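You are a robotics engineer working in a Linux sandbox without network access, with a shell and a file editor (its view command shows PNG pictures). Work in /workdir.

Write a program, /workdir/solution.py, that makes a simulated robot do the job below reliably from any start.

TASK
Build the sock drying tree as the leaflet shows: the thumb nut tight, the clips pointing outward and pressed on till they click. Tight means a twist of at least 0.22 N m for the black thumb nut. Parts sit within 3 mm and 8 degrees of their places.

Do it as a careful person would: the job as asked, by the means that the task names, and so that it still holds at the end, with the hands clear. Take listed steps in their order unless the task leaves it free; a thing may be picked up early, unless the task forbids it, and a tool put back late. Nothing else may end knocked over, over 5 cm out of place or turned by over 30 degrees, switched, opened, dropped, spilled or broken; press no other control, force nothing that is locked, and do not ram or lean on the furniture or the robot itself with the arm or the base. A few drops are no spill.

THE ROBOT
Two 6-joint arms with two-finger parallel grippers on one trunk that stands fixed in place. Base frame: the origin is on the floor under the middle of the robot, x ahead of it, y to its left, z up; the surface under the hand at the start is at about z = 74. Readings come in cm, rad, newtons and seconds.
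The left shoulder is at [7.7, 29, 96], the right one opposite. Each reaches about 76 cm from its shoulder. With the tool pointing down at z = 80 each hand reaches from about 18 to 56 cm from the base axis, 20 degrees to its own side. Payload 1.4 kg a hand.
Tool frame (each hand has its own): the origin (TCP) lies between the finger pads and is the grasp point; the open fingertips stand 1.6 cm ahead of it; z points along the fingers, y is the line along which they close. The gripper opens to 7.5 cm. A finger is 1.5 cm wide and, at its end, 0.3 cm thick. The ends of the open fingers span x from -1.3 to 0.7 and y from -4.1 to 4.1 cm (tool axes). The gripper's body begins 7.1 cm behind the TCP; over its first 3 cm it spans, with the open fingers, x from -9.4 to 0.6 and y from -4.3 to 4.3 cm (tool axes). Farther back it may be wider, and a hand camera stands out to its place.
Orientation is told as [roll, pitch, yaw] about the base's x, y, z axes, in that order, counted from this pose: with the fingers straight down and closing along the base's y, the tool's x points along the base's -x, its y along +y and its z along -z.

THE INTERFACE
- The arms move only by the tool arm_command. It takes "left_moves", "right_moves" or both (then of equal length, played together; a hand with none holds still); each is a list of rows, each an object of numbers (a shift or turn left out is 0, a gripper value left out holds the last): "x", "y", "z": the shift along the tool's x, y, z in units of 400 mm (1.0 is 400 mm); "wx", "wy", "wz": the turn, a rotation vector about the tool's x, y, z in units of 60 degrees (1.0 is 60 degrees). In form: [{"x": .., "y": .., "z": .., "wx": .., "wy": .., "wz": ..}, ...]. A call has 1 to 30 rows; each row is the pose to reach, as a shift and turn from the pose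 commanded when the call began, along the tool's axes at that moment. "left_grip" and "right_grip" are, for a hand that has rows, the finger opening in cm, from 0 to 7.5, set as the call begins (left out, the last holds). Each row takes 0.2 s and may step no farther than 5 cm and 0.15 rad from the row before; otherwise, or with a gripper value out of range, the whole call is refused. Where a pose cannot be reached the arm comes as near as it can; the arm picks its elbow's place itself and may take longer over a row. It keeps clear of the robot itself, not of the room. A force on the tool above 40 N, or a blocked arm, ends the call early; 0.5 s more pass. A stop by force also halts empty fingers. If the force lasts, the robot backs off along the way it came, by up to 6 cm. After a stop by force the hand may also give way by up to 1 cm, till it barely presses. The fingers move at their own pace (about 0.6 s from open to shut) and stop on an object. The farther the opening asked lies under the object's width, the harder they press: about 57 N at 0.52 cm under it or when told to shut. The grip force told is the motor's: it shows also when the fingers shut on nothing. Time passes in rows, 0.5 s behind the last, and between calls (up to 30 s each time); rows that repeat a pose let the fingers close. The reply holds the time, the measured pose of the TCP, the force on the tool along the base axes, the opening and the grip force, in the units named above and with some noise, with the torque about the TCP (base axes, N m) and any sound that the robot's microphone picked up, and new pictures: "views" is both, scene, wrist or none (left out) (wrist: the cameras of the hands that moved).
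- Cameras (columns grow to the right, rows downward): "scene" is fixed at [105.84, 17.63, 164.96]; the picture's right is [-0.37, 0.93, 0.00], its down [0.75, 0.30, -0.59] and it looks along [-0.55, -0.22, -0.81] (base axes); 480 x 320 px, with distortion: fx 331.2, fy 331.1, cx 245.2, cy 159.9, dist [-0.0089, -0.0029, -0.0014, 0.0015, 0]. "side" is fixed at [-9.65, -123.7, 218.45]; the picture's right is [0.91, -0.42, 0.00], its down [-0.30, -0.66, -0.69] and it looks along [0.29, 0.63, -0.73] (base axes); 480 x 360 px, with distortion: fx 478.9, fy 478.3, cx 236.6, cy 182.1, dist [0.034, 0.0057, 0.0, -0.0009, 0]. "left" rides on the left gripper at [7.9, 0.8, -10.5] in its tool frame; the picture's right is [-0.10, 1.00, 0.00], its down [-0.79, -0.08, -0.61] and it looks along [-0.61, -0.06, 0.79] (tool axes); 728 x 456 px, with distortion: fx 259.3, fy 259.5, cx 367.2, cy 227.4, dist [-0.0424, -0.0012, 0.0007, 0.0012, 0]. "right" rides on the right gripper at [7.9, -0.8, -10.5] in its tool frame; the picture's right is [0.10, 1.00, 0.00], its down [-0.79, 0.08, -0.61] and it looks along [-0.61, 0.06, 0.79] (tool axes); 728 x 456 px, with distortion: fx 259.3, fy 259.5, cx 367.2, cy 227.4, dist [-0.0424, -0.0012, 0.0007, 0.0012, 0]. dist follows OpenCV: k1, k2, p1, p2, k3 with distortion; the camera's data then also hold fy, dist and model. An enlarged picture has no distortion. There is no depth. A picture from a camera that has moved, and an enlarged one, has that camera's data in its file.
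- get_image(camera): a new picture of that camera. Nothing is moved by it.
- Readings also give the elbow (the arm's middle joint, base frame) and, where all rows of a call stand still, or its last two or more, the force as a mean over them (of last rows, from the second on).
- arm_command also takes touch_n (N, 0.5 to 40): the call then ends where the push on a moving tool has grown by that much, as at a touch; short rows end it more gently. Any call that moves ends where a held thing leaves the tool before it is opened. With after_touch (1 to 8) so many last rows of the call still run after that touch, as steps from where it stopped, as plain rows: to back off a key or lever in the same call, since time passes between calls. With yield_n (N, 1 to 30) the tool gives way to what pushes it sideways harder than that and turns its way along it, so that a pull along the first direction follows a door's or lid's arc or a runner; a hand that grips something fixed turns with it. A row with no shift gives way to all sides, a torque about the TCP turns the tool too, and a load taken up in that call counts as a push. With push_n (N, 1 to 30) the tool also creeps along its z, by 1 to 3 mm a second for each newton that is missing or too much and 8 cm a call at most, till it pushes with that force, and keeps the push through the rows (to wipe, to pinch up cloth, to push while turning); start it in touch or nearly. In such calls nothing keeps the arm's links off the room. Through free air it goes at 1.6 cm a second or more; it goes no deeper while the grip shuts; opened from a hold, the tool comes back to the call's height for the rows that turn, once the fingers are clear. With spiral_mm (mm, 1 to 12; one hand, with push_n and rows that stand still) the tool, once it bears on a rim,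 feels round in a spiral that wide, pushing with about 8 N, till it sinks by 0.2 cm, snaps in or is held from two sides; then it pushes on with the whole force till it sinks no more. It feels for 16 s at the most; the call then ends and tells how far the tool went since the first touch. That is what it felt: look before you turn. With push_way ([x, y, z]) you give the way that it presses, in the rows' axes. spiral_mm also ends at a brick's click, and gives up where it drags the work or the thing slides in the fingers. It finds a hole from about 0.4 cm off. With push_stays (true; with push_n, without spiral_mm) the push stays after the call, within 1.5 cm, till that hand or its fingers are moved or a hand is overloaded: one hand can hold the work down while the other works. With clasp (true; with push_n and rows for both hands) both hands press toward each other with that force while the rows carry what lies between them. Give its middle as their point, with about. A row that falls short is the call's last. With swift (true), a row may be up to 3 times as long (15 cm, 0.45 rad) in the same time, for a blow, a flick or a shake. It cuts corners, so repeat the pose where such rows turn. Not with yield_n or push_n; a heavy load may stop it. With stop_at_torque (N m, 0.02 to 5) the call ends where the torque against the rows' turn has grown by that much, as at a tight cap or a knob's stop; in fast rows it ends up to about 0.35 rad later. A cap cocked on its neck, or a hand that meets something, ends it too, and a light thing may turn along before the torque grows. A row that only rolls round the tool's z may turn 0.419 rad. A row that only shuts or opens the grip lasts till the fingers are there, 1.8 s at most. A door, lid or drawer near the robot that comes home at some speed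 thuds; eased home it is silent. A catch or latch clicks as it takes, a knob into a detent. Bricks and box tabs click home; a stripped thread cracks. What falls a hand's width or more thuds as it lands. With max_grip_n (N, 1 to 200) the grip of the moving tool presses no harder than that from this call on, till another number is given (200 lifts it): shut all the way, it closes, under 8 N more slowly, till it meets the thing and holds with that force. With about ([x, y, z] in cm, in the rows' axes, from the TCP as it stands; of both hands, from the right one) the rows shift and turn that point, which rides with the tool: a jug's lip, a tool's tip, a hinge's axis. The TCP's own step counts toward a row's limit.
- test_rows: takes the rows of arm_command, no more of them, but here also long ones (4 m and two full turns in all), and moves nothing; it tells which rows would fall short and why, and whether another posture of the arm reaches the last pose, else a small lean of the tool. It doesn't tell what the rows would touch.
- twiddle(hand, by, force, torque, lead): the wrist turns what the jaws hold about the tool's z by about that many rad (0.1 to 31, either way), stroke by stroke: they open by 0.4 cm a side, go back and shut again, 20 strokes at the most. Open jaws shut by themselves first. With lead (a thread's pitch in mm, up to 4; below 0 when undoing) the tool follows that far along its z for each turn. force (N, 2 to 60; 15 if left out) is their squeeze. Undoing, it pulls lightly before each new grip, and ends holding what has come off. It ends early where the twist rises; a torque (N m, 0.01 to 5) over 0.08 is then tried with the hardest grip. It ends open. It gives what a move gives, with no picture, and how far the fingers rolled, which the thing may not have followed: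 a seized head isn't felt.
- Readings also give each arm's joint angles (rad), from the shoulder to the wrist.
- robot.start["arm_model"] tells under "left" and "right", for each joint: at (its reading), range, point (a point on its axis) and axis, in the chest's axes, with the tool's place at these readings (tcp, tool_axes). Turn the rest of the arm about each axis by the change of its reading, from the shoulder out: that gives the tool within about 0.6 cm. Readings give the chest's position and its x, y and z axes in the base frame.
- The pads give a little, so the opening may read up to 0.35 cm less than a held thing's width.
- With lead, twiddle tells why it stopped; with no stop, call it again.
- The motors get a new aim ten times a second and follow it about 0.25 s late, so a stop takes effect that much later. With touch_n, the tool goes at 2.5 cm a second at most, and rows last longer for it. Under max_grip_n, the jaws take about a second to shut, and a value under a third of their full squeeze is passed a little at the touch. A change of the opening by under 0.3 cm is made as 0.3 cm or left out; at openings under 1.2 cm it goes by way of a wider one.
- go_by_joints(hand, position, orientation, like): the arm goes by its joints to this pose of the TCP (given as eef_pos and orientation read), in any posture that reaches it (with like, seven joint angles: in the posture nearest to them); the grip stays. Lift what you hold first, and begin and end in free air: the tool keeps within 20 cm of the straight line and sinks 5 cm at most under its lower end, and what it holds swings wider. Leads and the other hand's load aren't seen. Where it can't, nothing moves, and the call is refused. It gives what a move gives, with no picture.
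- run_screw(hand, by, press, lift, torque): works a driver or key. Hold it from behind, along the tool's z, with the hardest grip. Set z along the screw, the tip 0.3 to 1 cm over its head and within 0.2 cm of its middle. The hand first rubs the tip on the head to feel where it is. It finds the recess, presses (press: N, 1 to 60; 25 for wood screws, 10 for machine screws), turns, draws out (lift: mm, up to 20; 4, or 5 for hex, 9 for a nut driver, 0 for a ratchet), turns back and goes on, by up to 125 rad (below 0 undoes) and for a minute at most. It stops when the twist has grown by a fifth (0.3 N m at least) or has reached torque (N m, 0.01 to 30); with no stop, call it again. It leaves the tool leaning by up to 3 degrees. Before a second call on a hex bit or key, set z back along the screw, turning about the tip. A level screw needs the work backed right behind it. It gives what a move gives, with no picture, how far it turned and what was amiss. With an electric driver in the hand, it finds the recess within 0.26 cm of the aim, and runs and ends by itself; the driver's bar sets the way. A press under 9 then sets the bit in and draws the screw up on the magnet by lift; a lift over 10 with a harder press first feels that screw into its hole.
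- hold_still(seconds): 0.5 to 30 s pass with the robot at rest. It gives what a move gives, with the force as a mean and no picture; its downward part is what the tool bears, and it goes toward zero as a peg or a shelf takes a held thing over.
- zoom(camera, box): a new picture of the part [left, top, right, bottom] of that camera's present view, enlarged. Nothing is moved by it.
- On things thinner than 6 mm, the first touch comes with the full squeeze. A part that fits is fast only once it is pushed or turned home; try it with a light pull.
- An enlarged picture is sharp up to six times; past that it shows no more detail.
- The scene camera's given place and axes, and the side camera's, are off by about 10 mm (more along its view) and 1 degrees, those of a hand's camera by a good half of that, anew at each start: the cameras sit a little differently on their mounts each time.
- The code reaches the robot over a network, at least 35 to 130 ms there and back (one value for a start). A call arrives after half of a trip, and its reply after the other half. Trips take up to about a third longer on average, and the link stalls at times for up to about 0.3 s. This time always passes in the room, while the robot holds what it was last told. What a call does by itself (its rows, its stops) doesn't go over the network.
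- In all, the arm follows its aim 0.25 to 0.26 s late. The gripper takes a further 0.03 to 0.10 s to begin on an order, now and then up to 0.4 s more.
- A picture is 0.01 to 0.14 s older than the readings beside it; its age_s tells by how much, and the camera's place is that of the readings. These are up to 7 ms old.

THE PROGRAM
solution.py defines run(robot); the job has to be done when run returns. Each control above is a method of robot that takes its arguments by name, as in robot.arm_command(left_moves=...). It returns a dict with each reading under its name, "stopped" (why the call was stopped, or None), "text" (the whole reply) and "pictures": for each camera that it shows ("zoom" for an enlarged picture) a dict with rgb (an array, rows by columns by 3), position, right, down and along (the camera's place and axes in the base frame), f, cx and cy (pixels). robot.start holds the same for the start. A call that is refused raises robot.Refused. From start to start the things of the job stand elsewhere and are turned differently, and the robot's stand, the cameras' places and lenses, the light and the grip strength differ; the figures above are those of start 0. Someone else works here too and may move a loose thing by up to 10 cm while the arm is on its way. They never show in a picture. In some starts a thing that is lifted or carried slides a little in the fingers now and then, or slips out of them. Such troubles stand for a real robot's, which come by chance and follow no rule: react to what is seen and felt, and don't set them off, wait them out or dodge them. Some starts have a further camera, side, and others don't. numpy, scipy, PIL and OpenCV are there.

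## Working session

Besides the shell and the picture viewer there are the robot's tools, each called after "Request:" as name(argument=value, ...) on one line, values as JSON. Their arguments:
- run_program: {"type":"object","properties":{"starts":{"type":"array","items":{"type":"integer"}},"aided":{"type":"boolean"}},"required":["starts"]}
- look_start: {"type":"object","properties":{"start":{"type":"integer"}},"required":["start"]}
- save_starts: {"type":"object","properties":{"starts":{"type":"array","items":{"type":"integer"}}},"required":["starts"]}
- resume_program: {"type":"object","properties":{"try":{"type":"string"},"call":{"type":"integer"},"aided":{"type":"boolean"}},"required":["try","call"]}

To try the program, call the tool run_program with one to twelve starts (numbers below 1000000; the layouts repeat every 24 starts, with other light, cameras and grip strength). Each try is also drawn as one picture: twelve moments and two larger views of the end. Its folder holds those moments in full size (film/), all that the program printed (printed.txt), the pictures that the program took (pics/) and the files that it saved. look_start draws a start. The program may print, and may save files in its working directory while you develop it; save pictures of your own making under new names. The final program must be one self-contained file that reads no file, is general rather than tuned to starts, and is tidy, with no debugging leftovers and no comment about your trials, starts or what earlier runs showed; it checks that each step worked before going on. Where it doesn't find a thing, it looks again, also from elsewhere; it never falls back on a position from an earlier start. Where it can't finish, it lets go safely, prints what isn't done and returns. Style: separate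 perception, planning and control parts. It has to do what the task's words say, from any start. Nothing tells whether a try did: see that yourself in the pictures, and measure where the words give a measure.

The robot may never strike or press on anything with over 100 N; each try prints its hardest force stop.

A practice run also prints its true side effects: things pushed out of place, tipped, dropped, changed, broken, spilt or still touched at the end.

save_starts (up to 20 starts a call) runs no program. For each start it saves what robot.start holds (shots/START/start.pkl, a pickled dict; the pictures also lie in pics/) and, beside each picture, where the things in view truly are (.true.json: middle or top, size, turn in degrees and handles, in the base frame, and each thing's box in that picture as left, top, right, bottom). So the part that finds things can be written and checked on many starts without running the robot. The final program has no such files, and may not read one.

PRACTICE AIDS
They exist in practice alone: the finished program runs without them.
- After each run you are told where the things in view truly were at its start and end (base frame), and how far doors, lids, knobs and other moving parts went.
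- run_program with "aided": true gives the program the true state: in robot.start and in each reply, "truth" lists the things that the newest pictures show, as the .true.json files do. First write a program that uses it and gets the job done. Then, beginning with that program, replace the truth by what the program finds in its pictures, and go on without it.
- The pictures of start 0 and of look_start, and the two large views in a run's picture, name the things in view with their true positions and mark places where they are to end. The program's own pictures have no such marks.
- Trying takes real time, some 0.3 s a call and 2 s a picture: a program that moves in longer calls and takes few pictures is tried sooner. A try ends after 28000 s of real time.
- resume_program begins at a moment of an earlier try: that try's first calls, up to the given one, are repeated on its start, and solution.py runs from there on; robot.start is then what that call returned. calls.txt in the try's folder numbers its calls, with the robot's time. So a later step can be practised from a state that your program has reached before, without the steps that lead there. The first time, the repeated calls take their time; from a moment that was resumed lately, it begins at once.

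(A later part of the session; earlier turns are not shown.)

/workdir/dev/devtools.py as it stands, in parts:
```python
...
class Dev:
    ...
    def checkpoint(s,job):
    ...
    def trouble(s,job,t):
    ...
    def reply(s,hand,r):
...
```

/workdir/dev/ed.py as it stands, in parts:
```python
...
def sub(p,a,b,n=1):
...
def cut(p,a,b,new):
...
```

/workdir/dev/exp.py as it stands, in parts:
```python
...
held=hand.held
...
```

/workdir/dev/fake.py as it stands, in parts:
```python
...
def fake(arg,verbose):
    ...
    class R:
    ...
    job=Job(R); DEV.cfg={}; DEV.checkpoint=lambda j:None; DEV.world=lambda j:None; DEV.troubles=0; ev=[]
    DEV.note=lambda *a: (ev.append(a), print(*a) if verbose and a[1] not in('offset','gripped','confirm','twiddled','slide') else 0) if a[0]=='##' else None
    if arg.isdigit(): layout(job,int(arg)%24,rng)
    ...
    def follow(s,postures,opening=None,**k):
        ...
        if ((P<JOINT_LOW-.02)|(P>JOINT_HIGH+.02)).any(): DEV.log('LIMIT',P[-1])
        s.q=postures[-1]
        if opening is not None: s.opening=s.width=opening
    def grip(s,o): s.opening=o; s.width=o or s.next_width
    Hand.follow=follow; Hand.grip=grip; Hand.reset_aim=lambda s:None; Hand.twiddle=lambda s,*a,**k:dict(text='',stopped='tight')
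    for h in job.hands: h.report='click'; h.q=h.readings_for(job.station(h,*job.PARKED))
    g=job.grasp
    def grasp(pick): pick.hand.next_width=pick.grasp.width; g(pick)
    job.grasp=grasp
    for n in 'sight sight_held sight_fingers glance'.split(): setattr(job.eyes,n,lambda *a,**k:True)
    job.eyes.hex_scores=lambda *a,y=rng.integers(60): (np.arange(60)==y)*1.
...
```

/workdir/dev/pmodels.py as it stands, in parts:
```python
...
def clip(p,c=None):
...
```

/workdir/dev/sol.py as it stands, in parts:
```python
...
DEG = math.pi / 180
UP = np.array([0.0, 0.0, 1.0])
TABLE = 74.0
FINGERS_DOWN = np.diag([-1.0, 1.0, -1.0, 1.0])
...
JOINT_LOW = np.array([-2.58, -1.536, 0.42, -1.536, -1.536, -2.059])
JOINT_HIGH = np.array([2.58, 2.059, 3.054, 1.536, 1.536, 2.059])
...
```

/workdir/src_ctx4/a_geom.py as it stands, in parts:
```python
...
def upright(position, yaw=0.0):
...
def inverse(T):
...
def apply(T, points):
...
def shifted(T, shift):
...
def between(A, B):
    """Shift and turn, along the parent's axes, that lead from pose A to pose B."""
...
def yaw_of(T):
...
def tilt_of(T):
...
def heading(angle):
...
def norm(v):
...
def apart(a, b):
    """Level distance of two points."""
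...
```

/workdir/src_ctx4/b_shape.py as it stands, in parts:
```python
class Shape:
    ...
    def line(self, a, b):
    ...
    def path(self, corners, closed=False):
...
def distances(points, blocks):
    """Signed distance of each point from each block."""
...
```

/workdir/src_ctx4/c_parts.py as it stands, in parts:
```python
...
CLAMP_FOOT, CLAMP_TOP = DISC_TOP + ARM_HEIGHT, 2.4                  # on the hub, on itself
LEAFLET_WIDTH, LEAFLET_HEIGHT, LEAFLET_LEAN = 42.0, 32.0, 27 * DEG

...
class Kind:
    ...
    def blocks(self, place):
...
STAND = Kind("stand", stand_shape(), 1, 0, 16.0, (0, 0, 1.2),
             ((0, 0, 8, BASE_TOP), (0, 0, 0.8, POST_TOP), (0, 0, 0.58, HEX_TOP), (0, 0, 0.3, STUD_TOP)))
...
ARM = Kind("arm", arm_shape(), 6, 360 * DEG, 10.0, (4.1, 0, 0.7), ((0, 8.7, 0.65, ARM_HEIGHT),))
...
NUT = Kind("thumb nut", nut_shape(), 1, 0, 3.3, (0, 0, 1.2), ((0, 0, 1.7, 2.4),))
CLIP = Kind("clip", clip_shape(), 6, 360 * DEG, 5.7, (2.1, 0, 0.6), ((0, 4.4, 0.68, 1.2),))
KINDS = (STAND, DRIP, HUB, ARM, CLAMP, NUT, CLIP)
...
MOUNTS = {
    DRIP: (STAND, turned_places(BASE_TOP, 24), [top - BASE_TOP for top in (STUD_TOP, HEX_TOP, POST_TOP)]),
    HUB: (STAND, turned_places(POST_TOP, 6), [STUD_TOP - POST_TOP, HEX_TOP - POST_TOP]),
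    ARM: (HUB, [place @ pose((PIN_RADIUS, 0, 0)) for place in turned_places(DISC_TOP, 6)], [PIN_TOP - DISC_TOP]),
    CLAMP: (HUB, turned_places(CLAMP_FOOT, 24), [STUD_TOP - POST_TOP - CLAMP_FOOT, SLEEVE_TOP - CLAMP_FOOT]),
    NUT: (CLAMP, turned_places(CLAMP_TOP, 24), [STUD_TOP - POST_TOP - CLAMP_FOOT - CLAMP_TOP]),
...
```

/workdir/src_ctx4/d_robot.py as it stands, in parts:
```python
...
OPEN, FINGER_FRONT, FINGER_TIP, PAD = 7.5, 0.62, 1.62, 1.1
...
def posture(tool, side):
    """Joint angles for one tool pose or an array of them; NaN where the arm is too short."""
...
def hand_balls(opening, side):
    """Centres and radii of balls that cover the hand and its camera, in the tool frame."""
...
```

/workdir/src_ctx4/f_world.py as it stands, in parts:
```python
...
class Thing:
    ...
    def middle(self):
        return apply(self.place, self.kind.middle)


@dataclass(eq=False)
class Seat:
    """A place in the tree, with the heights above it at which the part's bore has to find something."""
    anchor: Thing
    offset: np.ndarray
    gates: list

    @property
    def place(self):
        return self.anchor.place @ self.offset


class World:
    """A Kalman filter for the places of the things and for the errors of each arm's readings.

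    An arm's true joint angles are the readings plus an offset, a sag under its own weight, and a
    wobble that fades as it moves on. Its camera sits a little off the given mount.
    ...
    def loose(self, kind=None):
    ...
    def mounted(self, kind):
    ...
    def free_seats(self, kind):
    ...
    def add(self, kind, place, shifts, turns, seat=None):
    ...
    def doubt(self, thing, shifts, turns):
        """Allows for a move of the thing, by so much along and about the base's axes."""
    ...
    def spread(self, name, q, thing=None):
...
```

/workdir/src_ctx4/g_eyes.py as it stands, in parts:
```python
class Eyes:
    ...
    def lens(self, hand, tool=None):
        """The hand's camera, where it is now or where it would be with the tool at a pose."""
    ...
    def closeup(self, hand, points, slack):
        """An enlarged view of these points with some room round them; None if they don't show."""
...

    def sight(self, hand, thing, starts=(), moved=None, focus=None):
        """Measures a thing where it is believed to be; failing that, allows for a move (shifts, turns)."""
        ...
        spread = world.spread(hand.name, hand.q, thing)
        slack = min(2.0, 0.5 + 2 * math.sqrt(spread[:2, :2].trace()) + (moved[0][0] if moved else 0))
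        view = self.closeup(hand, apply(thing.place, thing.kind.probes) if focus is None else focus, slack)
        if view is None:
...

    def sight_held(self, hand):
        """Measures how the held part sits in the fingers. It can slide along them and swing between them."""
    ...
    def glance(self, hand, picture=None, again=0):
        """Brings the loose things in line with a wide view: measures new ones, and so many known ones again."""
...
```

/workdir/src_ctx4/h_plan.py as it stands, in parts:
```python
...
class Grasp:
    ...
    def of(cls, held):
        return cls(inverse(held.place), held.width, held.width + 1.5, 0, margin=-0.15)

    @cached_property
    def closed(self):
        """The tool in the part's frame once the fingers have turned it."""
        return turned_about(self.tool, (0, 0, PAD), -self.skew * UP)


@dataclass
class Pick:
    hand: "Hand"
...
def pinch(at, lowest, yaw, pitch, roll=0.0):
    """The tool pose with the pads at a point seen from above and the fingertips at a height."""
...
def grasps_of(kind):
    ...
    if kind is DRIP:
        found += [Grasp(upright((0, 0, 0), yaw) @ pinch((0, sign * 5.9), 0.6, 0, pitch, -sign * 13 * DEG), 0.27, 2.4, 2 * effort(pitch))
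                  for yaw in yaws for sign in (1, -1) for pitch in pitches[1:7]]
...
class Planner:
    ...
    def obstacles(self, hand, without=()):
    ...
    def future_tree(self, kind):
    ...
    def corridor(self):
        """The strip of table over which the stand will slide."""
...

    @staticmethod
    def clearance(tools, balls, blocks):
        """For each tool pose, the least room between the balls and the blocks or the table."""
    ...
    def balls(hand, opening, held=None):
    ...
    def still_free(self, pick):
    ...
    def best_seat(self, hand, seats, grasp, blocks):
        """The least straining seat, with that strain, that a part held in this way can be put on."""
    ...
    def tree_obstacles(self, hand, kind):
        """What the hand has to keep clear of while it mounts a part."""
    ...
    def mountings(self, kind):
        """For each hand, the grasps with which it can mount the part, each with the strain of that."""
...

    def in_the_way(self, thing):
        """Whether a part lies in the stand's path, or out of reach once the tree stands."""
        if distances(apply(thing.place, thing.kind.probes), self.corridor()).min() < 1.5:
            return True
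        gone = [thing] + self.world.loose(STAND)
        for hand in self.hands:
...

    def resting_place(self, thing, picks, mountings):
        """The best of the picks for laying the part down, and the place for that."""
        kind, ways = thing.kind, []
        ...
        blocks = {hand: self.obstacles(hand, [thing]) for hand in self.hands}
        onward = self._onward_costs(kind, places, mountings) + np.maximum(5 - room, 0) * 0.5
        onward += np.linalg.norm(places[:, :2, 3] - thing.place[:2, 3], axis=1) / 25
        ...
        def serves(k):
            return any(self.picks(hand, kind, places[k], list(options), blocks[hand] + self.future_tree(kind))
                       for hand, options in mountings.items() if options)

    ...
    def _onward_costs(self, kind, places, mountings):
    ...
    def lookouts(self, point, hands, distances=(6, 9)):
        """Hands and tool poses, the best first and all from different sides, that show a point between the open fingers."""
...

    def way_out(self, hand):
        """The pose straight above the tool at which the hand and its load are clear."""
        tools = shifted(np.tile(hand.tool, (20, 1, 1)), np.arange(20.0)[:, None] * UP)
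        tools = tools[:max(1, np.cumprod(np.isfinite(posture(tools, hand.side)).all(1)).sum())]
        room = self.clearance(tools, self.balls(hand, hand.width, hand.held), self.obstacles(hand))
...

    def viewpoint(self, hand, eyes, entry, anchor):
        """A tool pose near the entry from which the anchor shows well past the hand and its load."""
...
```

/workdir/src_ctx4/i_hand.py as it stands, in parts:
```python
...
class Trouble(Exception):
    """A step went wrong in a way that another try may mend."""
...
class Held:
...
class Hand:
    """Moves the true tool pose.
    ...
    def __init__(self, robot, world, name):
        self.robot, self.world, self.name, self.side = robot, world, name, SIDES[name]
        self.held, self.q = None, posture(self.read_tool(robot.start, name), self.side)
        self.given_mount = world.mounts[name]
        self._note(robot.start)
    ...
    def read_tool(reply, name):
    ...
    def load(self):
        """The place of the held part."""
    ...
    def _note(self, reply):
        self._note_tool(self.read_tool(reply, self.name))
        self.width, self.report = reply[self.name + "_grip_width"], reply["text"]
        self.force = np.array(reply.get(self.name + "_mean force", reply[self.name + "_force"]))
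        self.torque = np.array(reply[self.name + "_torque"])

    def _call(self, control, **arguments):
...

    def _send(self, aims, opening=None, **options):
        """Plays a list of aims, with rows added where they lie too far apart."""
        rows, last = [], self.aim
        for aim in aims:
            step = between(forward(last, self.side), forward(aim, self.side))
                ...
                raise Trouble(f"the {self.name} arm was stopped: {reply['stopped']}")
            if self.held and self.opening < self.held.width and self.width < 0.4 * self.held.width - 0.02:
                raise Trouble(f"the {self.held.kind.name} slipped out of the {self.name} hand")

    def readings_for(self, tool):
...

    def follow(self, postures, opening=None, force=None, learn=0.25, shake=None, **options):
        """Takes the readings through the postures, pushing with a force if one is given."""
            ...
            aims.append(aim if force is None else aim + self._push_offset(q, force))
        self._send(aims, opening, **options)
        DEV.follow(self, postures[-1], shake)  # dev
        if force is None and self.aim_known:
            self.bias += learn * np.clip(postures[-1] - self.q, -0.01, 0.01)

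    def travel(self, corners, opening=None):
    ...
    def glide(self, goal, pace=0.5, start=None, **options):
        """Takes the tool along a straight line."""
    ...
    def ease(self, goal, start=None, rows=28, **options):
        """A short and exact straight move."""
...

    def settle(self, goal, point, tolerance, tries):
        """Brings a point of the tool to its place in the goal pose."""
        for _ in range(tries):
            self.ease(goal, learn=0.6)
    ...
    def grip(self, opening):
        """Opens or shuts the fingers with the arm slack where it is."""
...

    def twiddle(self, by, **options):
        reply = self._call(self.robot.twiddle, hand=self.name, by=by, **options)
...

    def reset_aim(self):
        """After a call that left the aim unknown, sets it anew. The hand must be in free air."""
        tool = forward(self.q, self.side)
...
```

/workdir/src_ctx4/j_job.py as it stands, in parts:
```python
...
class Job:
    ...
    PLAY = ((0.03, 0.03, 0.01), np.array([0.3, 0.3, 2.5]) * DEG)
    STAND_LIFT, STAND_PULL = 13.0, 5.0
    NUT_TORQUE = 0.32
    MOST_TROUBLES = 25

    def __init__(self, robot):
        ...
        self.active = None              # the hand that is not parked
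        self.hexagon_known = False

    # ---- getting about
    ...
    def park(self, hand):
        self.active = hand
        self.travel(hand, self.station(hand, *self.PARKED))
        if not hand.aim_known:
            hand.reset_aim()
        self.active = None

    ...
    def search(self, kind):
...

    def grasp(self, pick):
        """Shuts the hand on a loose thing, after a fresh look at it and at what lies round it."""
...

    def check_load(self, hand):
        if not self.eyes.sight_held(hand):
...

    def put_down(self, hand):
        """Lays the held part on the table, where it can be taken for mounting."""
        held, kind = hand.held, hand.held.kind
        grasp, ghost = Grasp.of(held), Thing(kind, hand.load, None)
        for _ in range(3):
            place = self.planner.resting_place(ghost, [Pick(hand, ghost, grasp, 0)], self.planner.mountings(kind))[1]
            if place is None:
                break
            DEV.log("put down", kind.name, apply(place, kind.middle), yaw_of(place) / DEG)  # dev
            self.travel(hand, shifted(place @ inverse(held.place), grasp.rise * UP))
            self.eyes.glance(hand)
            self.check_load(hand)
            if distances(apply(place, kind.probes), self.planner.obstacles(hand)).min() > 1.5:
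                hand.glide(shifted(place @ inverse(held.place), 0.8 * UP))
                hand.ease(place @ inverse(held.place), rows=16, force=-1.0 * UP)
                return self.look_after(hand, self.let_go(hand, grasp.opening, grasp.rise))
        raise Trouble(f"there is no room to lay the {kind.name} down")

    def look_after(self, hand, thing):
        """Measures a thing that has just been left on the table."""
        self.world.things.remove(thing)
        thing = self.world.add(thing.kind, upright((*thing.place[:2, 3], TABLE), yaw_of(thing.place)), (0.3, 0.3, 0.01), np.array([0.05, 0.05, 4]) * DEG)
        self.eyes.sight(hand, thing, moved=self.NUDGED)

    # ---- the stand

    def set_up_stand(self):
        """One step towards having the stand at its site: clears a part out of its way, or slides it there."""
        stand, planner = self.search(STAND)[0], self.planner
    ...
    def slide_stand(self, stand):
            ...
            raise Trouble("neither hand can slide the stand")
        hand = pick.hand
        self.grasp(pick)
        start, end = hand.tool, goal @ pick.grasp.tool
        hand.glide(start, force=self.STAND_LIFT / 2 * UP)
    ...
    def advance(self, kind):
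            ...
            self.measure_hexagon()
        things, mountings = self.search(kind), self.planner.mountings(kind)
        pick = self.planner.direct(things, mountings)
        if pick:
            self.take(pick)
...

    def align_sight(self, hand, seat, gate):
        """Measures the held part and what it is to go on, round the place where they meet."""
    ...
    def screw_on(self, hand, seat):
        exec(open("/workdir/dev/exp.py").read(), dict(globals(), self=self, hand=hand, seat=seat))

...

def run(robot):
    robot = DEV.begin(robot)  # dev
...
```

```bash
cd /workdir && cat > /tmp/e1.py <<'EOF'
import sys; sys.path.insert(0,'/workdir/dev')
from ed import *
H='src/i_hand.py'
sub(H,'''        self.held, self.q = None, posture(self.read_tool(robot.start, name), self.side)
''','''        self.held, self.q, self.heard = None, posture(self.read_tool(robot.start, name), self.side), ""
''')
sub(H,'''        self.width, self.report = reply[self.name + "_grip_width"], reply["text"]
        self.force = np.array(reply.get(self.name + "_mean force", reply[self.name + "_force"]))
        self.torque = np.array(reply[self.name + "_torque"])
''','''        self.width, self.torque = reply[self.name + "_grip_width"], np.array(reply[self.name + "_torque"])
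        self.force = np.array(reply.get(self.name + "_mean force", reply[self.name + "_force"]))  # dev
        self.heard += "".join(line for line in reply["text"].splitlines() if line.startswith("heard"))
''')
sub(H,'''            if self.held and self.opening < self.held.width and self.width < 0.4 * self.held.width - 0.02:
                raise Trouble(f"the {self.held.kind.name} slipped out of the {self.name} hand")
''','''            if self.held and self.width < 0.4 * self.held.width - 0.02:
                kind, self.held = self.held.kind, None
                raise Trouble(f"the {kind.name} slipped out of the {self.name} hand")
''')
sub(H,'def follow(self, postures, opening=None, force=None, learn=0.25, shake=None, **options):','def follow(self, postures, opening=None, force=None, learn=0.25, shake=None):')
sub(H,'self._send(aims, opening, **options)','self._send(aims, opening)')
sub(H,'def _send(self, aims, opening=None, **options):','def _send(self, aims, opening):')
sub(H,'rows, last = [], self.aim\n','rows, last, options = [], self.aim, {}\n')
sub(H,'self.q, -0.01, 0.01)','self.q, -0.015, 0.015)')
sub(H,'def settle(self, goal, point, tolerance, tries):','def settle(self, goal, point, tolerance):')
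sub(H,'for _ in range(tries):','for _ in range(4):')
cut(H,'    def twiddle(','    def reset_aim','')
sub(H,'"""After a call that left the aim unknown, sets it anew. The hand must be in free air."""','"""A stop of either arm leaves the aim unknown; this sets it anew. The hand must be in free air."""')

E='src/g_eyes.py'
sub(E,'def sight(self, hand, thing, starts=(), moved=None, focus=None):','def sight(self, hand, thing, starts=(), moved=None):')
sub(E,'''        slack = min(2.0, 0.5 + 2 * math.sqrt(spread[:2, :2].trace()) + (moved[0][0] if moved else 0))
        view = self.closeup(hand, apply(thing.place, thing.kind.probes) if focus is None else focus, slack)''','''        slack = min(1.5, 0.5 + 2 * math.sqrt(spread[:2, :2].trace())) + (moved[0][0] if moved else 0)
        view = self.closeup(hand, apply(thing.place, thing.kind.probes), slack)''')

C='src/c_parts.py'
sub(C,'LEAFLET_WIDTH, LEAFLET_HEIGHT','THREAD = 0.56                                                       # the part of its way that the nut is screwed\nLEAFLET_WIDTH, LEAFLET_HEIGHT')

P='src/h_plan.py'
sub(P,'''        return cls(inverse(held.place), held.width, held.width + 1.5, 0, margin=-0.15)
''','''        return cls(inverse(held.place), held.width, held.width + 1.5, 0, margin=-0.15)

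    @classmethod
    def for_laying(cls, held):
        """As a part is held, but raised where the fingertips would meet the table before it does."""
        grasp = cls.of(held)
        lowest = apply(grasp.tool, hand_balls(held.width, 1)[:, :3])[:, 2].min()
        grasp.tool = shifted(grasp.tool, max(0, 0.1 - lowest) * UP)
        return grasp
''')
sub(P,'pinch((0, sign * 5.9), 0.6, 0, pitch, -sign * 13 * DEG)','pinch((0, sign * 5.87), 0.6, 0, pitch)')
sub(P,'''    def way_out(self, hand):
        """The pose straight above the tool at which the hand and its load are clear."""
        tools = shifted(np.tile(hand.tool, (20, 1, 1)), np.arange(20.0)[:, None] * UP)
''','''    def stroke(self, nut):
        """The hand that can turn the nut farthest in one go, its grasp at the start of that, and the angle."""
        grasps = [grasp for grasp in grasps_of(NUT) if grasp.exact]
        grasps.sort(key=lambda grasp: -yaw_of(grasp.tool @ FINGERS_DOWN))
        found = []
        for hand in self.hands:
            usable = self.picks(hand, NUT, upright(nut.place[:3, 3]), grasps, self.obstacles(hand, [nut, nut.seat.anchor]))
            for k, grasp in enumerate(grasps):
                count = len(list(itertools.takewhile(usable.__contains__, grasps[k:] + grasps[:k])))
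                found.append((hand, grasp, (count - 1) * 2 * math.pi / len(grasps)))
        return max(found, key=lambda each: each[2])

    def way_out(self, hand, least=0.0):
        """The pose straight above the tool at which the hand and its load are clear."""
        tools = shifted(np.tile(hand.tool, (20, 1, 1)), (least + np.arange(20.0))[:, None] * UP)
''')
sub(P,'''    def in_the_way(self, thing):
        """Whether a part lies in the stand's path, or out of reach once the tree stands."""
        if distances(apply(thing.place, thing.kind.probes), self.corridor()).min() < 1.5:
            return True
''','''    def in_the_path(self, thing):
        return thing.kind is not STAND and distances(apply(thing.place, thing.kind.probes), self.corridor()).min() < 1.5

    def in_the_way(self, thing):
        """Whether a part lies in the stand's path, or out of reach once the tree stands."""
        if self.in_the_path(thing):
            return True
''')

J='src/j_job.py'
cut(J,'    STAND_LIFT, STAND_PULL','    MOST_TROUBLES','''    ASKEW = ((0.3, 0.3, 0.3), np.array([5, 5, 8]) * DEG)
    STAND_LIFT, STAND_PULL = 13.0, 3.5
    NUT_TOUCH, NUT_TORQUE = 0.11, 0.35                                              # N m beyond the arm's own friction
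''')
sub(J,'        self.hexagon_known = False\n','        self.hexagon_known = self.nut_tight = self.troubled = False\n')
sub(J,'''        self.travel(hand, self.station(hand, *self.PARKED))
        if not hand.aim_known:
            hand.reset_aim()
''','''        self.travel(hand, self.station(hand, *self.PARKED))
''')
cut(J,'    def grasp(self, pick):','    def check_load','''    def approach(self, pick):
        """Takes the open hand over a loose thing, for a fresh look at it and at what lies round it."""
        hand, thing, grasp, kind = pick.hand, pick.thing, pick.grasp, pick.thing.kind
        DEV.log("grasp", kind.name, hand.name, thing.middle, "cost", pick.cost, "pitch", 180 - tilt_of(grasp.tool) / DEG, "skew", grasp.skew / DEG)  # dev
        self.travel(hand, shifted(thing.place @ grasp.tool, grasp.rise * UP), grasp.opening)
        self.eyes.glance(hand)
        if thing not in self.world.things or not self.eyes.sight(hand, thing, moved=self.NUDGED):
            if thing in self.world.things:
                self.world.things.remove(thing)
            raise Trouble(f"the {kind.name} is not where it was seen")
        if not self.planner.still_free(pick):
            raise Trouble(f"the way to the {kind.name} is no longer free")

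    def close_on(self, pick):
        hand, thing, grasp, kind = pick.hand, pick.thing, pick.grasp, pick.thing.kind
        goal = thing.place @ grasp.tool
        if apart(hand.tool[:3, 3], goal[:3, 3]) > 0.3:
            hand.glide(shifted(goal, grasp.rise * UP))
        hand.glide(shifted(goal, 0.8 * UP))
        hand.settle(goal, (0, 0, PAD), 0.12)
        miss = apply(inverse(goal), hand.tool[:3, 3]) * (1, 0, 1)
        hand.grip(0)
        DEV.log("gripped", hand.width, "of", grasp.width)  # dev
        if not -0.4 < hand.width - grasp.width < 0.3 or hand.width < 0.4 * grasp.width - 0.02:
            hand.grip(grasp.opening)
            self.world.doubt(thing, *self.NUDGED)
            raise Trouble(f"the fingers did not close well on the {kind.name}")
        self.world.things.remove(thing)
        place = shifted(inverse(grasp.closed), -miss)
        hand.held = Held(kind, grasp.width, place, place)

    def take(self, pick):
        self.approach(pick)
        self.close_on(pick)
        pick.hand.glide(self.planner.way_out(pick.hand, pick.grasp.rise), pace=0.8)
        self.check_load(pick.hand)

''')
cut(J,'    def put_down(self, hand):','    # ---- the stand','''    def put_down(self, hand):
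        """Lays the held part on the table, if possible where it can be taken for mounting."""
        kind = hand.held.kind
        for _ in range(3):
            grasp, ghost = Grasp.for_laying(hand.held), Thing(kind, hand.load, None)
            picks = [Pick(hand, ghost, grasp, 0)]
            place = self.planner.resting_place(ghost, picks, self.planner.mountings(kind))[1]
            place = self.planner.resting_place(ghost, picks)[1] if place is None else place
            if place is None:
                break
            DEV.log("put down", kind.name, apply(place, kind.middle), yaw_of(place) / DEG)  # dev
            self.travel(hand, shifted(place @ grasp.tool, grasp.rise * UP))
            self.eyes.glance(hand)
            self.eyes.sight_held(hand)
            goal = place @ Grasp.for_laying(hand.held).tool
            if distances(apply(place, kind.probes), self.planner.obstacles(hand)).min() > 1.5:
                hand.glide(shifted(goal, 0.8 * UP))
                hand.ease(goal, rows=16, force=-1.0 * UP)
                return self.look_after(hand, self.let_go(hand, grasp.opening, grasp.rise))
        raise Trouble(f"there is no room to lay the {kind.name} down")

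    def look_after(self, hand, thing):
        """Measures a thing that has just been left on the table."""
        self.world.things.remove(thing)
        thing = self.world.add(thing.kind, upright((*thing.place[:2, 3], TABLE), yaw_of(thing.place)), (0.3, 0.3, 0.01), np.array([0.05, 0.05, 4]) * DEG)
        self.eyes.sight(hand, thing, moved=self.NUDGED)

''')
sub(P,'''    def resting_place(self, thing, picks, mountings):
        """The best of the picks for laying the part down, and the place for that."""''','''    def resting_place(self, thing, picks, mountings=None):
        """The best of the picks for laying the part down, and the place for that: one that serves the mountings."""''')
sub(P,'onward = self._onward_costs(kind, places, mountings) + np.maximum(5 - room, 0) * 0.5','onward = np.maximum(5 - room, 0) * 0.5 + (self._onward_costs(kind, places, mountings) if mountings else 0)')
sub(P,'''            return any(self.picks(hand, kind, places[k], list(options), blocks[hand] + self.future_tree(kind))
                       for hand, options in mountings.items() if options)''','''            return not mountings or any(self.picks(hand, kind, places[k], list(options), blocks[hand] + self.future_tree(kind))
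                                        for hand, options in mountings.items() if options)''')
sub(J,'''        hand = pick.hand
        self.grasp(pick)
''','''        hand, known = pick.hand, self.world.loose()
        self.approach(pick)
        if any(self.planner.in_the_path(thing) for thing in self.world.loose() if thing not in known):
            raise Trouble("a part has come into the stand's path")
        self.close_on(pick)
''')
sub(J,'''        things, mountings = self.search(kind), self.planner.mountings(kind)
''','''        things, mountings = self.search(kind), self.planner.mountings(kind)
        things = [thing for thing in things if thing.place[2, 3] > TABLE + 1] or things
''')
cut(J,'    def align_sight(','def run(robot)','''    def sight_anchor(self, hand, seat, moved=None):
        """Measures what a part goes on. All but the stand have play, and may have been turned by a touch."""
        if seat.anchor.kind is not STAND:
            self.world.doubt(seat.anchor, *self.PLAY)
        return self.eyes.sight(hand, seat.anchor, moved=moved)

    def height_over(self, hand, seat):
        """Measures the held part and what it goes on; returns how high it is over its seat."""
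        seen = self.sight_anchor(hand, seat)
        self.check_load(hand)
        DEV.log("offset", seat.miss(hand.load)[:3], seat.miss(hand.load)[3:] / DEG, seen)  # dev
        return seat.miss(hand.load)[2]

    def mount(self, hand):
        kind, world, planner = hand.held.kind, self.world, self.planner
        seat, strain = planner.best_seat(hand, world.free_seats(kind), Grasp.of(hand.held), planner.tree_obstacles(hand, kind))
        if seat is None:
            raise Trouble(f"the {kind.name} can't be mounted as it is held")
        DEV.log("mount", kind.name, hand.name, seat.place[:3, 3], yaw_of(seat.place) / DEG, "strain", strain)  # dev
        self.travel(hand, planner.viewpoint(hand, self.eyes, self.over(hand, seat, seat.gates[0] + 2), seat.anchor))
        if not self.sight_anchor(hand, seat, self.NUDGED):
            raise Trouble(f"the {seat.anchor.kind.name} is not where it was seen")
        self.check_load(hand)
        self.travel(hand, self.over(hand, seat, seat.gates[0] + 1.2))
        for gate in seat.gates:
            self.pass_gate(hand, seat, gate)
        self.lower_home(hand, seat)
        if kind is CLIP:
            self.press_till_click(hand, seat)
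        self.confirm(hand, self.let_go(hand, hand.held.width + planner.RELEASE, 3.5, seat))

    def line_up(self, hand, seat, gate, aside):
        """Brings the bore just over what it has to find, and returns the tool pose for that."""
        hand.glide(self.over(hand, seat, gate + 0.8), pace=0.4)
        foot = hand.held.place[:3, 3]
        for _ in range(3):
            hand.settle(shifted(self.over(hand, seat, gate + 0.5), aside), foot, 0.1)
            self.height_over(hand, seat)
            if apart(hand.load[:3, 3] - aside, apply(seat.place, gate * UP)) < 0.25:
                break
        return shifted(self.over(hand, seat, gate + 0.5), aside)

    def pass_gate(self, hand, seat, gate):
        aside = np.zeros(3)
        for attempt in range(8):
            start = self.line_up(hand, seat, gate, aside)
            hand.ease(shifted(start, -1.4 * UP), start, force=-1.0 * UP)
            excess = self.height_over(hand, seat) - gate
            if excess < -0.45:
                return
            ray = hand.load[:3, 3] - self.eyes.lens(hand).eye
            aside = ray * (1, 1, 0) * np.clip(excess, -0.25, 0.25) / ray[2] + 0.1 * (attempt > 1) * heading(2.4 * attempt)
            DEV.log("stuck", gate, excess, aside)  # dev
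        raise Trouble(f"the {hand.held.kind.name} doesn't go on")

    def lower_home(self, hand, seat):
        """Takes a part that is past all gates down to its seat, and turns it straight there."""
        kind = hand.held.kind
        rest = THREAD if kind is NUT else 0
        if seat.miss(hand.load)[2] > 1.5:
            hand.glide(self.over(hand, seat, 0.8), pace=0.3, learn=0)
        for force, skew in ((1.5, 1.5), (3.0, 2.0), (3.0, 3.0), (5.0, 5.0)):
            hand.ease(self.over(hand, seat, rest), force=-force * UP)
            if self.height_over(hand, seat) < rest + 0.25 and (kind not in (ARM, CLIP) or abs(seat.miss(hand.load)[5]) < skew * DEG):
                return
        raise Trouble(f"the {kind.name} doesn't go all the way down")

    def press_till_click(self, hand, seat):
        home, hand.heard = self.over(hand, seat, 0), ""
        for force in range(6, 33, 2):
            hand.follow([hand.readings_for(home)] * 2, force=-force * UP)
            DEV.log("press", force, hand.force, hand.tool[:3, 3] - home[:3, 3], hand.heard)  # dev
            if "snap" in hand.heard or "click" in hand.heard:
                break
        for share in (0.5, 0.1):
            hand.follow([hand.readings_for(home)] * 2, force=-share * force * UP)
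        if not ("snap" in hand.heard or "click" in hand.heard):
            raise Trouble("the clip did not click")

    def confirm(self, hand, thing):
        """Checks, from other sides too if need be, that a part that has just been let go of is on its seat."""
        seat, seen = thing.seat, False
        for _, tool in [(hand, None)] + self.planner.lookouts(apply(seat.place, thing.kind.middle), [hand])[:2]:
            if tool is not None:
                self.travel(hand, tool, OPEN)
            self.sight_anchor(hand, seat)
            seen = self.eyes.sight(hand, thing, moved=self.ASKEW) or seen
            DEV.log("confirm", thing.kind.name, seen, seat.miss(thing.place)[:3] * 10, seat.miss(thing.place)[3:] / DEG)  # dev
            if seen and thing.sits:
                return
            self.world.doubt(thing, *self.PLAY)
        if not seen:
            self.world.things.remove(thing)
        elif thing.kind is not CLIP:
            thing.mounted, thing.seat = False, None
        raise Trouble(f"the {thing.kind.name} doesn't sit right")

    # ---- the nut

    def tighten(self):
        """Screws the nut down, stroke by stroke, till it takes the torque."""
        nut, idle = self.world.mounted(NUT)[0], []
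        hand, grasp, sweep = self.planner.stroke(nut)
        DEV.log("stroke", hand.name, sweep)  # dev
        self.travel(hand, shifted(upright(nut.place[:3, 3]) @ grasp.tool, grasp.rise * UP), grasp.opening)
        for _ in range(int(1.6 * THREAD / PITCH * 2 * math.pi / max(sweep, 1))):
            self.world.doubt(nut, (0.05, 0.05, 0.1), np.zeros(3))
            self.eyes.sight(hand, nut, moved=self.NUDGED)
            axis = upright(nut.place[:3, 3])
            start = axis @ grasp.tool
            DEV.log("nut", nut.seat.miss(nut.place)[:3])  # dev
            if hand.tool[2, 3] > start[2, 3] + 1:
                hand.glide(shifted(start, 0.8 * UP))
            hand.settle(start, (0, 0, PAD), 0.15)
            hand.grip(0)
            if abs(hand.width - grasp.width) > 0.45:
                raise Trouble("the fingers did not close well on the nut")
            turned, tight = self.turn_nut(hand, axis, sweep, idle)
            hand.grip(grasp.opening)
            if tight:
                hand.glide(shifted(hand.tool, grasp.rise * UP))
                self.world.doubt(nut, (0.05, 0.05, 0.1), np.zeros(3))
                self.eyes.sight(hand, nut)
                DEV.log("nut tight", nut.seat.miss(nut.place)[:3])  # dev
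                if nut.seat.miss(nut.place)[2] > 0.3:
                    raise Trouble("the nut binds before it is down")
                self.nut_tight = True
                return
            hand.swing(axis, grasp.tool, -turned, 0, learn=0)
        raise Trouble("the nut doesn't get tight")

    def turn_nut(self, hand, axis, sweep, idle):
        """One stroke; returns its angle and whether the nut is tight. `idle` gathers angles and twists of free running."""
        hold, turned, twists = inverse(axis) @ hand.tool, 0.0, [0.0]
        while turned < sweep - 0.05:
            bears = twists[-1] > self.NUT_TOUCH
            step = min(0.06 if bears or not turned else 0.26, sweep - turned)
            hand.swing(axis, hold, -turned, -turned - step, force=-(6.0 if bears else 1.5) * UP)
            turned += step
            twists.append(hand.torque[2] - np.median([twist for angle, twist in idle if abs(angle - turned) < 0.4] or [0.06]))
            DEV.log("turn", turned, hand.torque[2], twists[-1])  # dev
            if twists[-1] < self.NUT_TOUCH:
                idle.append((turned, hand.torque[2]))
            elif np.mean(twists[-2:]) > self.NUT_TORQUE:
                return turned, True
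        return turned, False

    # ---- the whole

    def recover(self):
        """Gets the working hand clear and empty."""
        hand = self.active or self.hands[0]
        if hand.held and hand.held.kind is STAND:
            self.look_after(hand, self.let_go(hand, OPEN, 1.0))
        elif not hand.held and hand.opening < hand.width - 0.1:
            hand.grip(min(OPEN, hand.width + self.planner.RELEASE))
        hand.glide(self.planner.way_out(hand), learn=0)
        if not all(each.aim_known for each in self.hands):
            for each in self.hands:
                each.reset_aim()
        if hand.held:
            self.put_down(hand)
        self.troubled = False

    def next_step(self):
        if self.troubled:
            return self.recover
        if self.world.table is None:
            return self.survey
        if not self.world.mounted(STAND):
            return self.set_up_stand
        if self.world.mounted(NUT) and not self.nut_tight:
            return self.tighten
        return next((partial(self.advance, kind) for kind in MOUNTS if len(self.world.mounted(kind)) < kind.count), None)

    def build(self):
        troubles = 0
        while (step := self.next_step()) and troubles < self.MOST_TROUBLES:
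            DEV.checkpoint(self)  # dev
            try:
                step()
            except Trouble as trouble:
                print(f"Trying again: {trouble}.")
                DEV.trouble(self, trouble)  # dev
                troubles, self.troubled = troubles + 1, True
        self.withdraw()
        DEV.world(self)  # dev
        print("\\n".join(self.faults()) or "The sock drying tree is built.")

    def withdraw(self):
        """Leaves both hands empty and clear, as far as that can be done."""
        for hand in sorted(self.hands, key=lambda each: each is not self.active):
            for action in (self.unload, self.park):
                try:
                    action(hand)
                except Trouble as trouble:
                    print(f"While withdrawing: {trouble}.")

    def unload(self, hand):
        """Lets go of a part on whatever is under it."""
        if hand.held:
            hand.glide(shifted(hand.tool, -self.planner.depth_below(hand) * UP), learn=0)
            self.let_go(hand, min(OPEN, hand.width + 1.5), 3.5)

    def faults(self):
        counts = {kind: sum(thing.seat is None or thing.sits for thing in self.world.mounted(kind)) for kind in KINDS}
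        found = [f"Not done: {kind.name}, {count} of {kind.count} in place." for kind, count in counts.items() if count < kind.count]
        return found + ["Not done: the thumb nut is not tight."] * (not self.nut_tight)


''')
cut(J,'    @staticmethod\n    def offset(hand, seat):','    def sight_anchor','')
sub(C,'THREAD = 0.56                                                       # the part of its way that the nut is screwed','THREAD, PITCH = 0.56, 0.1                                           # how far the nut is screwed, in all and in a turn')
sub(H,'''    def settle(self''','''    def swing(self, axis, hold, first, last, **options):
        """Takes the tool, whose pose is given in an upright frame, round that frame's axis from one angle to another."""
        angles = np.linspace(first, last, 2 + int(abs(last - first) / 0.131))[1:]
        self.follow([self.readings_for(axis @ upright((0, 0, 0), angle) @ hold) for angle in angles], **options)

    def settle(self''')
sub(P,'''    def viewpoint(self''','''    def depth_below(self, hand):
        """How far the hand can sink before it or its load meets something."""
        depths = np.arange(0, 30, 0.25)
        tools = shifted(np.tile(hand.tool, (len(depths), 1, 1)), -depths[:, None] * UP)
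        free = self.clearance(tools, self.balls(hand, hand.width, hand.held), self.obstacles(hand)) > 0.2
        return depths[np.argmin(free & np.isfinite(posture(tools, hand.side)).all(1))]

    def viewpoint(self''')
W='src/f_world.py'
sub(W,'''        return apply(self.place, self.kind.middle)

''','''        return apply(self.place, self.kind.middle)

    @property
    def sits(self):
        """Whether it is on its seat; the nut may still be at the top of its thread."""
        miss = self.seat.miss(self.place)
        turn = norm(miss[3:] if self.kind in (ARM, CLIP) else miss[3:5])
        return norm(miss[:2]) < 0.3 and -0.3 < miss[2] < 0.3 + THREAD * (self.kind is NUT) and turn < 8 * DEG

''')
sub(W,'''        return self.anchor.place @ self.offset

''','''        return self.anchor.place @ self.offset

    def miss(self, place):
        """The shift and turn of a place from the seat, along the seat's axes."""
        return between(np.eye(4), inverse(self.place) @ place)

''')
EOF
python3 /tmp/e1.py && cat > dev/cfg.py <<'EOF'
RESUME='/workdir/dev/resume.pkl'
STOP=None
TROUBLES=8
EOF
./build.py && python3 - <<'EOF'
import sys; sys.path.insert(0,'/workdir/dev')
from ed import *
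F='dev/fake.py'
sub(F,"; Hand.twiddle=lambda s,*a,**k:dict(text='',stopped='tight')","")
sub(F,"        s.q=postures[-1]\n","        s.q=postures[-1]; s.heard='snap'; s.torque=np.array([0,0,.6])\n")
sub(F,"h.report='click'; ","")
sub(F,"g=job.grasp\n","g=job.close_on\n")
sub(F,"job.grasp=grasp\n","job.close_on=grasp\n    t0=job.tighten\n    def tighten():\n        for h in job.hands: h.next_width=3.3\n        t0()\n    job.tighten=tighten\n")
sub(F,"not in('offset','gripped','confirm','twiddled','slide')","not in('offset','gripped','confirm','turn','slide','press','nut')")
EOF
python3 dev/fake.py -v 0 | cut -c1-200 | tail -50
```

```text
## grasp clip left [54.76  8.41 74.6 ] cost 5.639409386462878 pitch 19.99999999999997 skew -20.0
## put down clip [54.  36.  74.6] 40.0
## grasp clip right [ 63.07 -15.5   74.6 ] cost 6.487928275095181 pitch 35.0 skew -20.0
## put down clip [ 54.  -30.   74.6] 20.0
## grasp stand right [45.  -7.  75.2] cost 0.15381152671790493 pitch 15.0 skew 0.0
## grasp drip collar right [ 51.2 -53.8  74.7] cost 2.3315757086020614 pitch 5.0 skew 0.0
## mount drip collar right [35.6  -3.01 75.8 ] -75.00000256515249 strain 0.6769134954339087
## hexagon 10 [0. 0. 0. 0. 0. 0. 0. 0. 0. 0. 0. 0. 0. 0. 0. 0. 0. 0. 0. 0.]
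## grasp hub left [39.9 33.2 74.4] cost 1.2028871769371419 pitch 15.0 skew 0.0
## mount hub left [35.6  -3.01 86.  ] -170.0 strain 0.1558611972965154
## grasp arm right [ 27.  -27.   74.7] cost 0.9587068752118924 pitch 0.0 skew 0.0
## mount arm right [36.82 -4.46 86.6 ] -50.00000000000002 strain 0.4294197753908297
## grasp arm left [41.99 21.   74.7 ] cost 1.4586427183795503 pitch 15.0 skew 0.0
## mount arm left [37.47 -2.68 86.6 ] 9.99999999999999 strain 0.2784275663907757
## grasp arm left [30.68 14.06 74.7 ] cost 1.557480771511131 pitch 15.0 skew 0.0
## mount arm left [34.95 -4.79 86.6 ] -110.00000000000001 strain 0.3203812473129477
## grasp arm left [52.66 18.89 74.7 ] cost 2.020959589453476 pitch 5.0 skew 0.0
## mount arm left [34.38 -1.55 86.6 ] 130.0 strain 0.00024417966466130627
## grasp arm left [67.3  37.44 74.7 ] cost 5.196448717132883 pitch 35.0 skew 0.0
## put down arm [51.  42.  74.7] 40.0
## grasp arm left [50.99 42.   74.7 ] cost 2.8051014363036955 pitch 0.0 skew 0.0
## mount arm left [36.25 -1.22 86.6 ] 69.99999999999997 strain 1.205120343572817
## grasp arm left [63.23 15.2  74.7 ] cost 7.6467465116066275 pitch 35.0 skew 20.0
## put down arm [54.  15.  74.7] 160.0
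## grasp arm left [53.99 15.   74.7 ] cost 2.359657654625151 pitch 10.000000000000028 skew 0.0
## mount arm left [33.73 -3.34 86.6 ] -170.0 strain 0.24301167849708383
## grasp clamp collar left [59.6 29.8 74.6] cost 1.0476628643367563 pitch 15.0 skew 0.0
## mount clamp collar left [35.6  -3.01 88.  ] 114.99999999999997 strain 0.009347222686081035
## grasp thumb nut right [ 26.52 -49.09  75.2 ] cost 2.681562064385435 pitch 0.0 skew 0.0
## mount thumb nut right [35.6  -3.01 90.4 ] -170.00000000000003 strain 1.3130842086242165
## stroke right 1.0471975511965976
## nut tight [0. 0. 0.]
## grasp clip right [ 49.4  -24.52  74.6 ] cost 0.8144684995767415 pitch 5.0 skew 0.0
## mount clip right [ 42.29 -10.98  87.04] -50.00000000000002 strain 0.3945588118956763
## grasp clip right [ 32.99 -33.    74.6 ] cost 0.8823834268943881 pitch 5.0 skew 0.0
## mount clip right [28.91  4.97 87.04] 130.0 strain 0.4237415448226618
## grasp clip left [53.99 36.   74.6 ] cost 1.5074669093111759 pitch 0.0 skew 0.0
## mount clip left [39.16  6.78 87.04] 69.99999999999997 strain 0.6125781510385719
## grasp clip right [ 53.99 -30.    74.6 ] cost 1.6822956807335352 pitch 15.0 skew 0.0
## mount clip right [45.85 -1.2  87.04] 9.99999999999999 strain 0.3793194493539738
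## grasp clip right [ 62.2  -43.78  74.6 ] cost 3.580788151275649 pitch 25.0 skew 0.0
## put down clip [ 54.  -45.   74.6] -100.0
## grasp clip right [ 53.99 -45.    74.6 ] cost 2.2683990940019125 pitch 0.0 skew 0.0
## mount clip right [ 32.04 -12.79  87.04] -110.00000000000001 strain 0.06739096531555377
## grasp clip right [ 55.9  -18.57  74.6 ] cost 4.786552476016341 pitch 10.000000000000028 skew 20.0
## put down clip [ 54.  -27.   74.6] -80.00000000000003
## grasp clip right [ 53.99 -27.    74.6 ] cost 2.303620718330711 pitch 0.0 skew 0.0
## mount clip right [25.35 -4.81 87.04] -170.0 strain 0.0916983936569898
The sock drying tree is built.
0 mounted 17 picks 26 staged ['clip', 'arm', 'arm', 'clip', 'clip', 'arm', 'arm', 'clip', 'clip'] maxcost 7.6 cpu 14 []
```

```bash
cd /workdir && python3 - <<'EOF'
import sys; sys.path.insert(0,'/workdir/dev')
from sol import *
g=[x for x in grasps_of(NUT) if x.exact]
print(len(g), JOINT_LOW, JOINT_HIGH)
for side,y in ((-1,-3),(1,-3)):
  for z in (90.4,94.5):
    print(side,z)
    for x in g:
        q=posture(upright((35.6,y,z))@x.tool,side)
        if abs(q[5])<2.1: print(round(yaw_of(x.tool@FINGERS_DOWN)/DEG),q)
EOF
```

```text
24 [-2.58 -1.54  0.42 -1.54 -1.54 -2.06] [2.58 2.06 3.05 1.54 1.54 2.06]
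-1 90.4
0 [0.67 0.66 1.16 1.32 0.   0.67]
15 [0.69 0.69 1.11 1.34 0.   0.43]
30 [0.72 0.71 1.08 1.35 0.   0.19]
45 [ 0.74  0.71  1.08  1.35  0.   -0.04]
60 [ 0.77  0.7   1.09  1.35  0.   -0.28]
75 [ 0.79  0.68  1.13  1.33  0.   -0.52]
90 [ 0.81  0.65  1.18  1.31  0.   -0.76]
105 [ 0.83  0.61  1.25  1.29  0.   -1.  ]
120 [ 0.84  0.56  1.32  1.26  0.   -1.25]
135 [ 0.85  0.51  1.39  1.24  0.   -1.51]
150 [ 0.85  0.47  1.46  1.21  0.   -1.77]
165 [ 0.84  0.43  1.52  1.19  0.   -2.04]
-75 [0.64 0.44 1.5  1.2  0.   1.95]
-60 [0.63 0.48 1.44 1.22 0.   1.68]
-45 [0.63 0.53 1.37 1.24 0.   1.42]
-30 [0.64 0.58 1.29 1.27 0.   1.16]
-15 [0.65 0.62 1.22 1.3  0.   0.91]
-1 94.5
0 [0.67 0.68 0.97 1.49 0.   0.67]
15 [0.69 0.71 0.91 1.52 0.   0.43]
30 [0.72 0.73 0.88 1.53 0.   0.19]
45 [ 0.74  0.74  0.87  1.54  0.   -0.04]
60 [ 0.77  0.73  0.89  1.53  0.   -0.28]
75 [ 0.79  0.7   0.93  1.51  0.   -0.52]
90 [ 0.81  0.66  0.99  1.48  0.   -0.76]
105 [ 0.83  0.62  1.07  1.46  0.   -1.  ]
120 [ 0.84  0.56  1.15  1.43  0.   -1.25]
135 [ 0.85  0.51  1.23  1.4   0.   -1.51]
150 [ 0.85  0.46  1.31  1.37  0.   -1.77]
165 [ 0.84  0.42  1.37  1.35  0.   -2.04]
-75 [0.64 0.43 1.35 1.36 0.   1.95]
-60 [0.63 0.48 1.28 1.38 0.   1.68]
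-45 [0.63 0.53 1.2  1.41 0.   1.42]
-30 [0.64 0.58 1.12 1.44 0.   1.16]
-15 [0.65 0.63 1.04 1.47 0.   0.91]
1 90.4
0 [-0.77  0.89  0.77  1.49  0.   -0.77]
15 [-0.76  0.83  0.88  1.44  0.   -1.02]
30 [-0.74  0.76  0.99  1.39  0.   -1.27]
45 [-0.74  0.7   1.09  1.35  0.   -1.53]
60 [-0.74  0.65  1.18  1.31  0.   -1.79]
75 [-0.75  0.6   1.26  1.28  0.   -2.06]
-165 [-0.93  0.62  1.23  1.29  0.    1.95]
-150 [-0.94  0.67  1.14  1.33  0.    1.68]
-135 [-0.94  0.73  1.05  1.37  0.    1.42]
-120 [-0.93  0.79  0.94  1.41  0.    1.16]
-105 [-0.92  0.85  0.83  1.46  0.    0.91]
-90 [-0.9   0.91  0.72  1.51  0.    0.67]
-75 [-0.88  0.96  0.63  1.55  0.    0.43]
-60 [-0.86  1.    0.55  1.59  0.    0.19]
-45 [-0.83  1.01  0.54  1.59  0.   -0.05]
-30 [-0.81  0.99  0.58  1.57  0.   -0.29]
-15 [-0.79  0.94  0.66  1.53  0.   -0.53]
1 94.5
0 [-0.77   nan   nan   nan  0.   -0.77]
15 [-0.76  0.9   0.58  1.66  0.   -1.02]
30 [-0.74  0.81  0.75  1.59  0.   -1.27]
45 [-0.74  0.73  0.88  1.53  0.   -1.53]
60 [-0.74  0.66  0.99  1.49  0.   -1.79]
75 [-0.75  0.61  1.09  1.45  0.   -2.06]
-165 [-0.93  0.63  1.05  1.46  0.    1.95]
-150 [-0.94  0.69  0.95  1.5   0.    1.68]
-135 [-0.94  0.76  0.83  1.55  0.    1.42]
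-120 [-0.93  0.84  0.68  1.62  0.    1.16]
-105 [-0.92  0.95  0.49  1.71  0.    0.91]
-90 [-0.9    nan   nan   nan  0.    0.67]
-75 [-0.88   nan   nan   nan  0.    0.43]
-60 [-0.86   nan   nan   nan  0.    0.19]
-45 [-0.83   nan   nan   nan  0.   -0.05]
-30 [-0.81   nan   nan   nan  0.   -0.29]
-15 [-0.79   nan   nan   nan  0.   -0.53]
```

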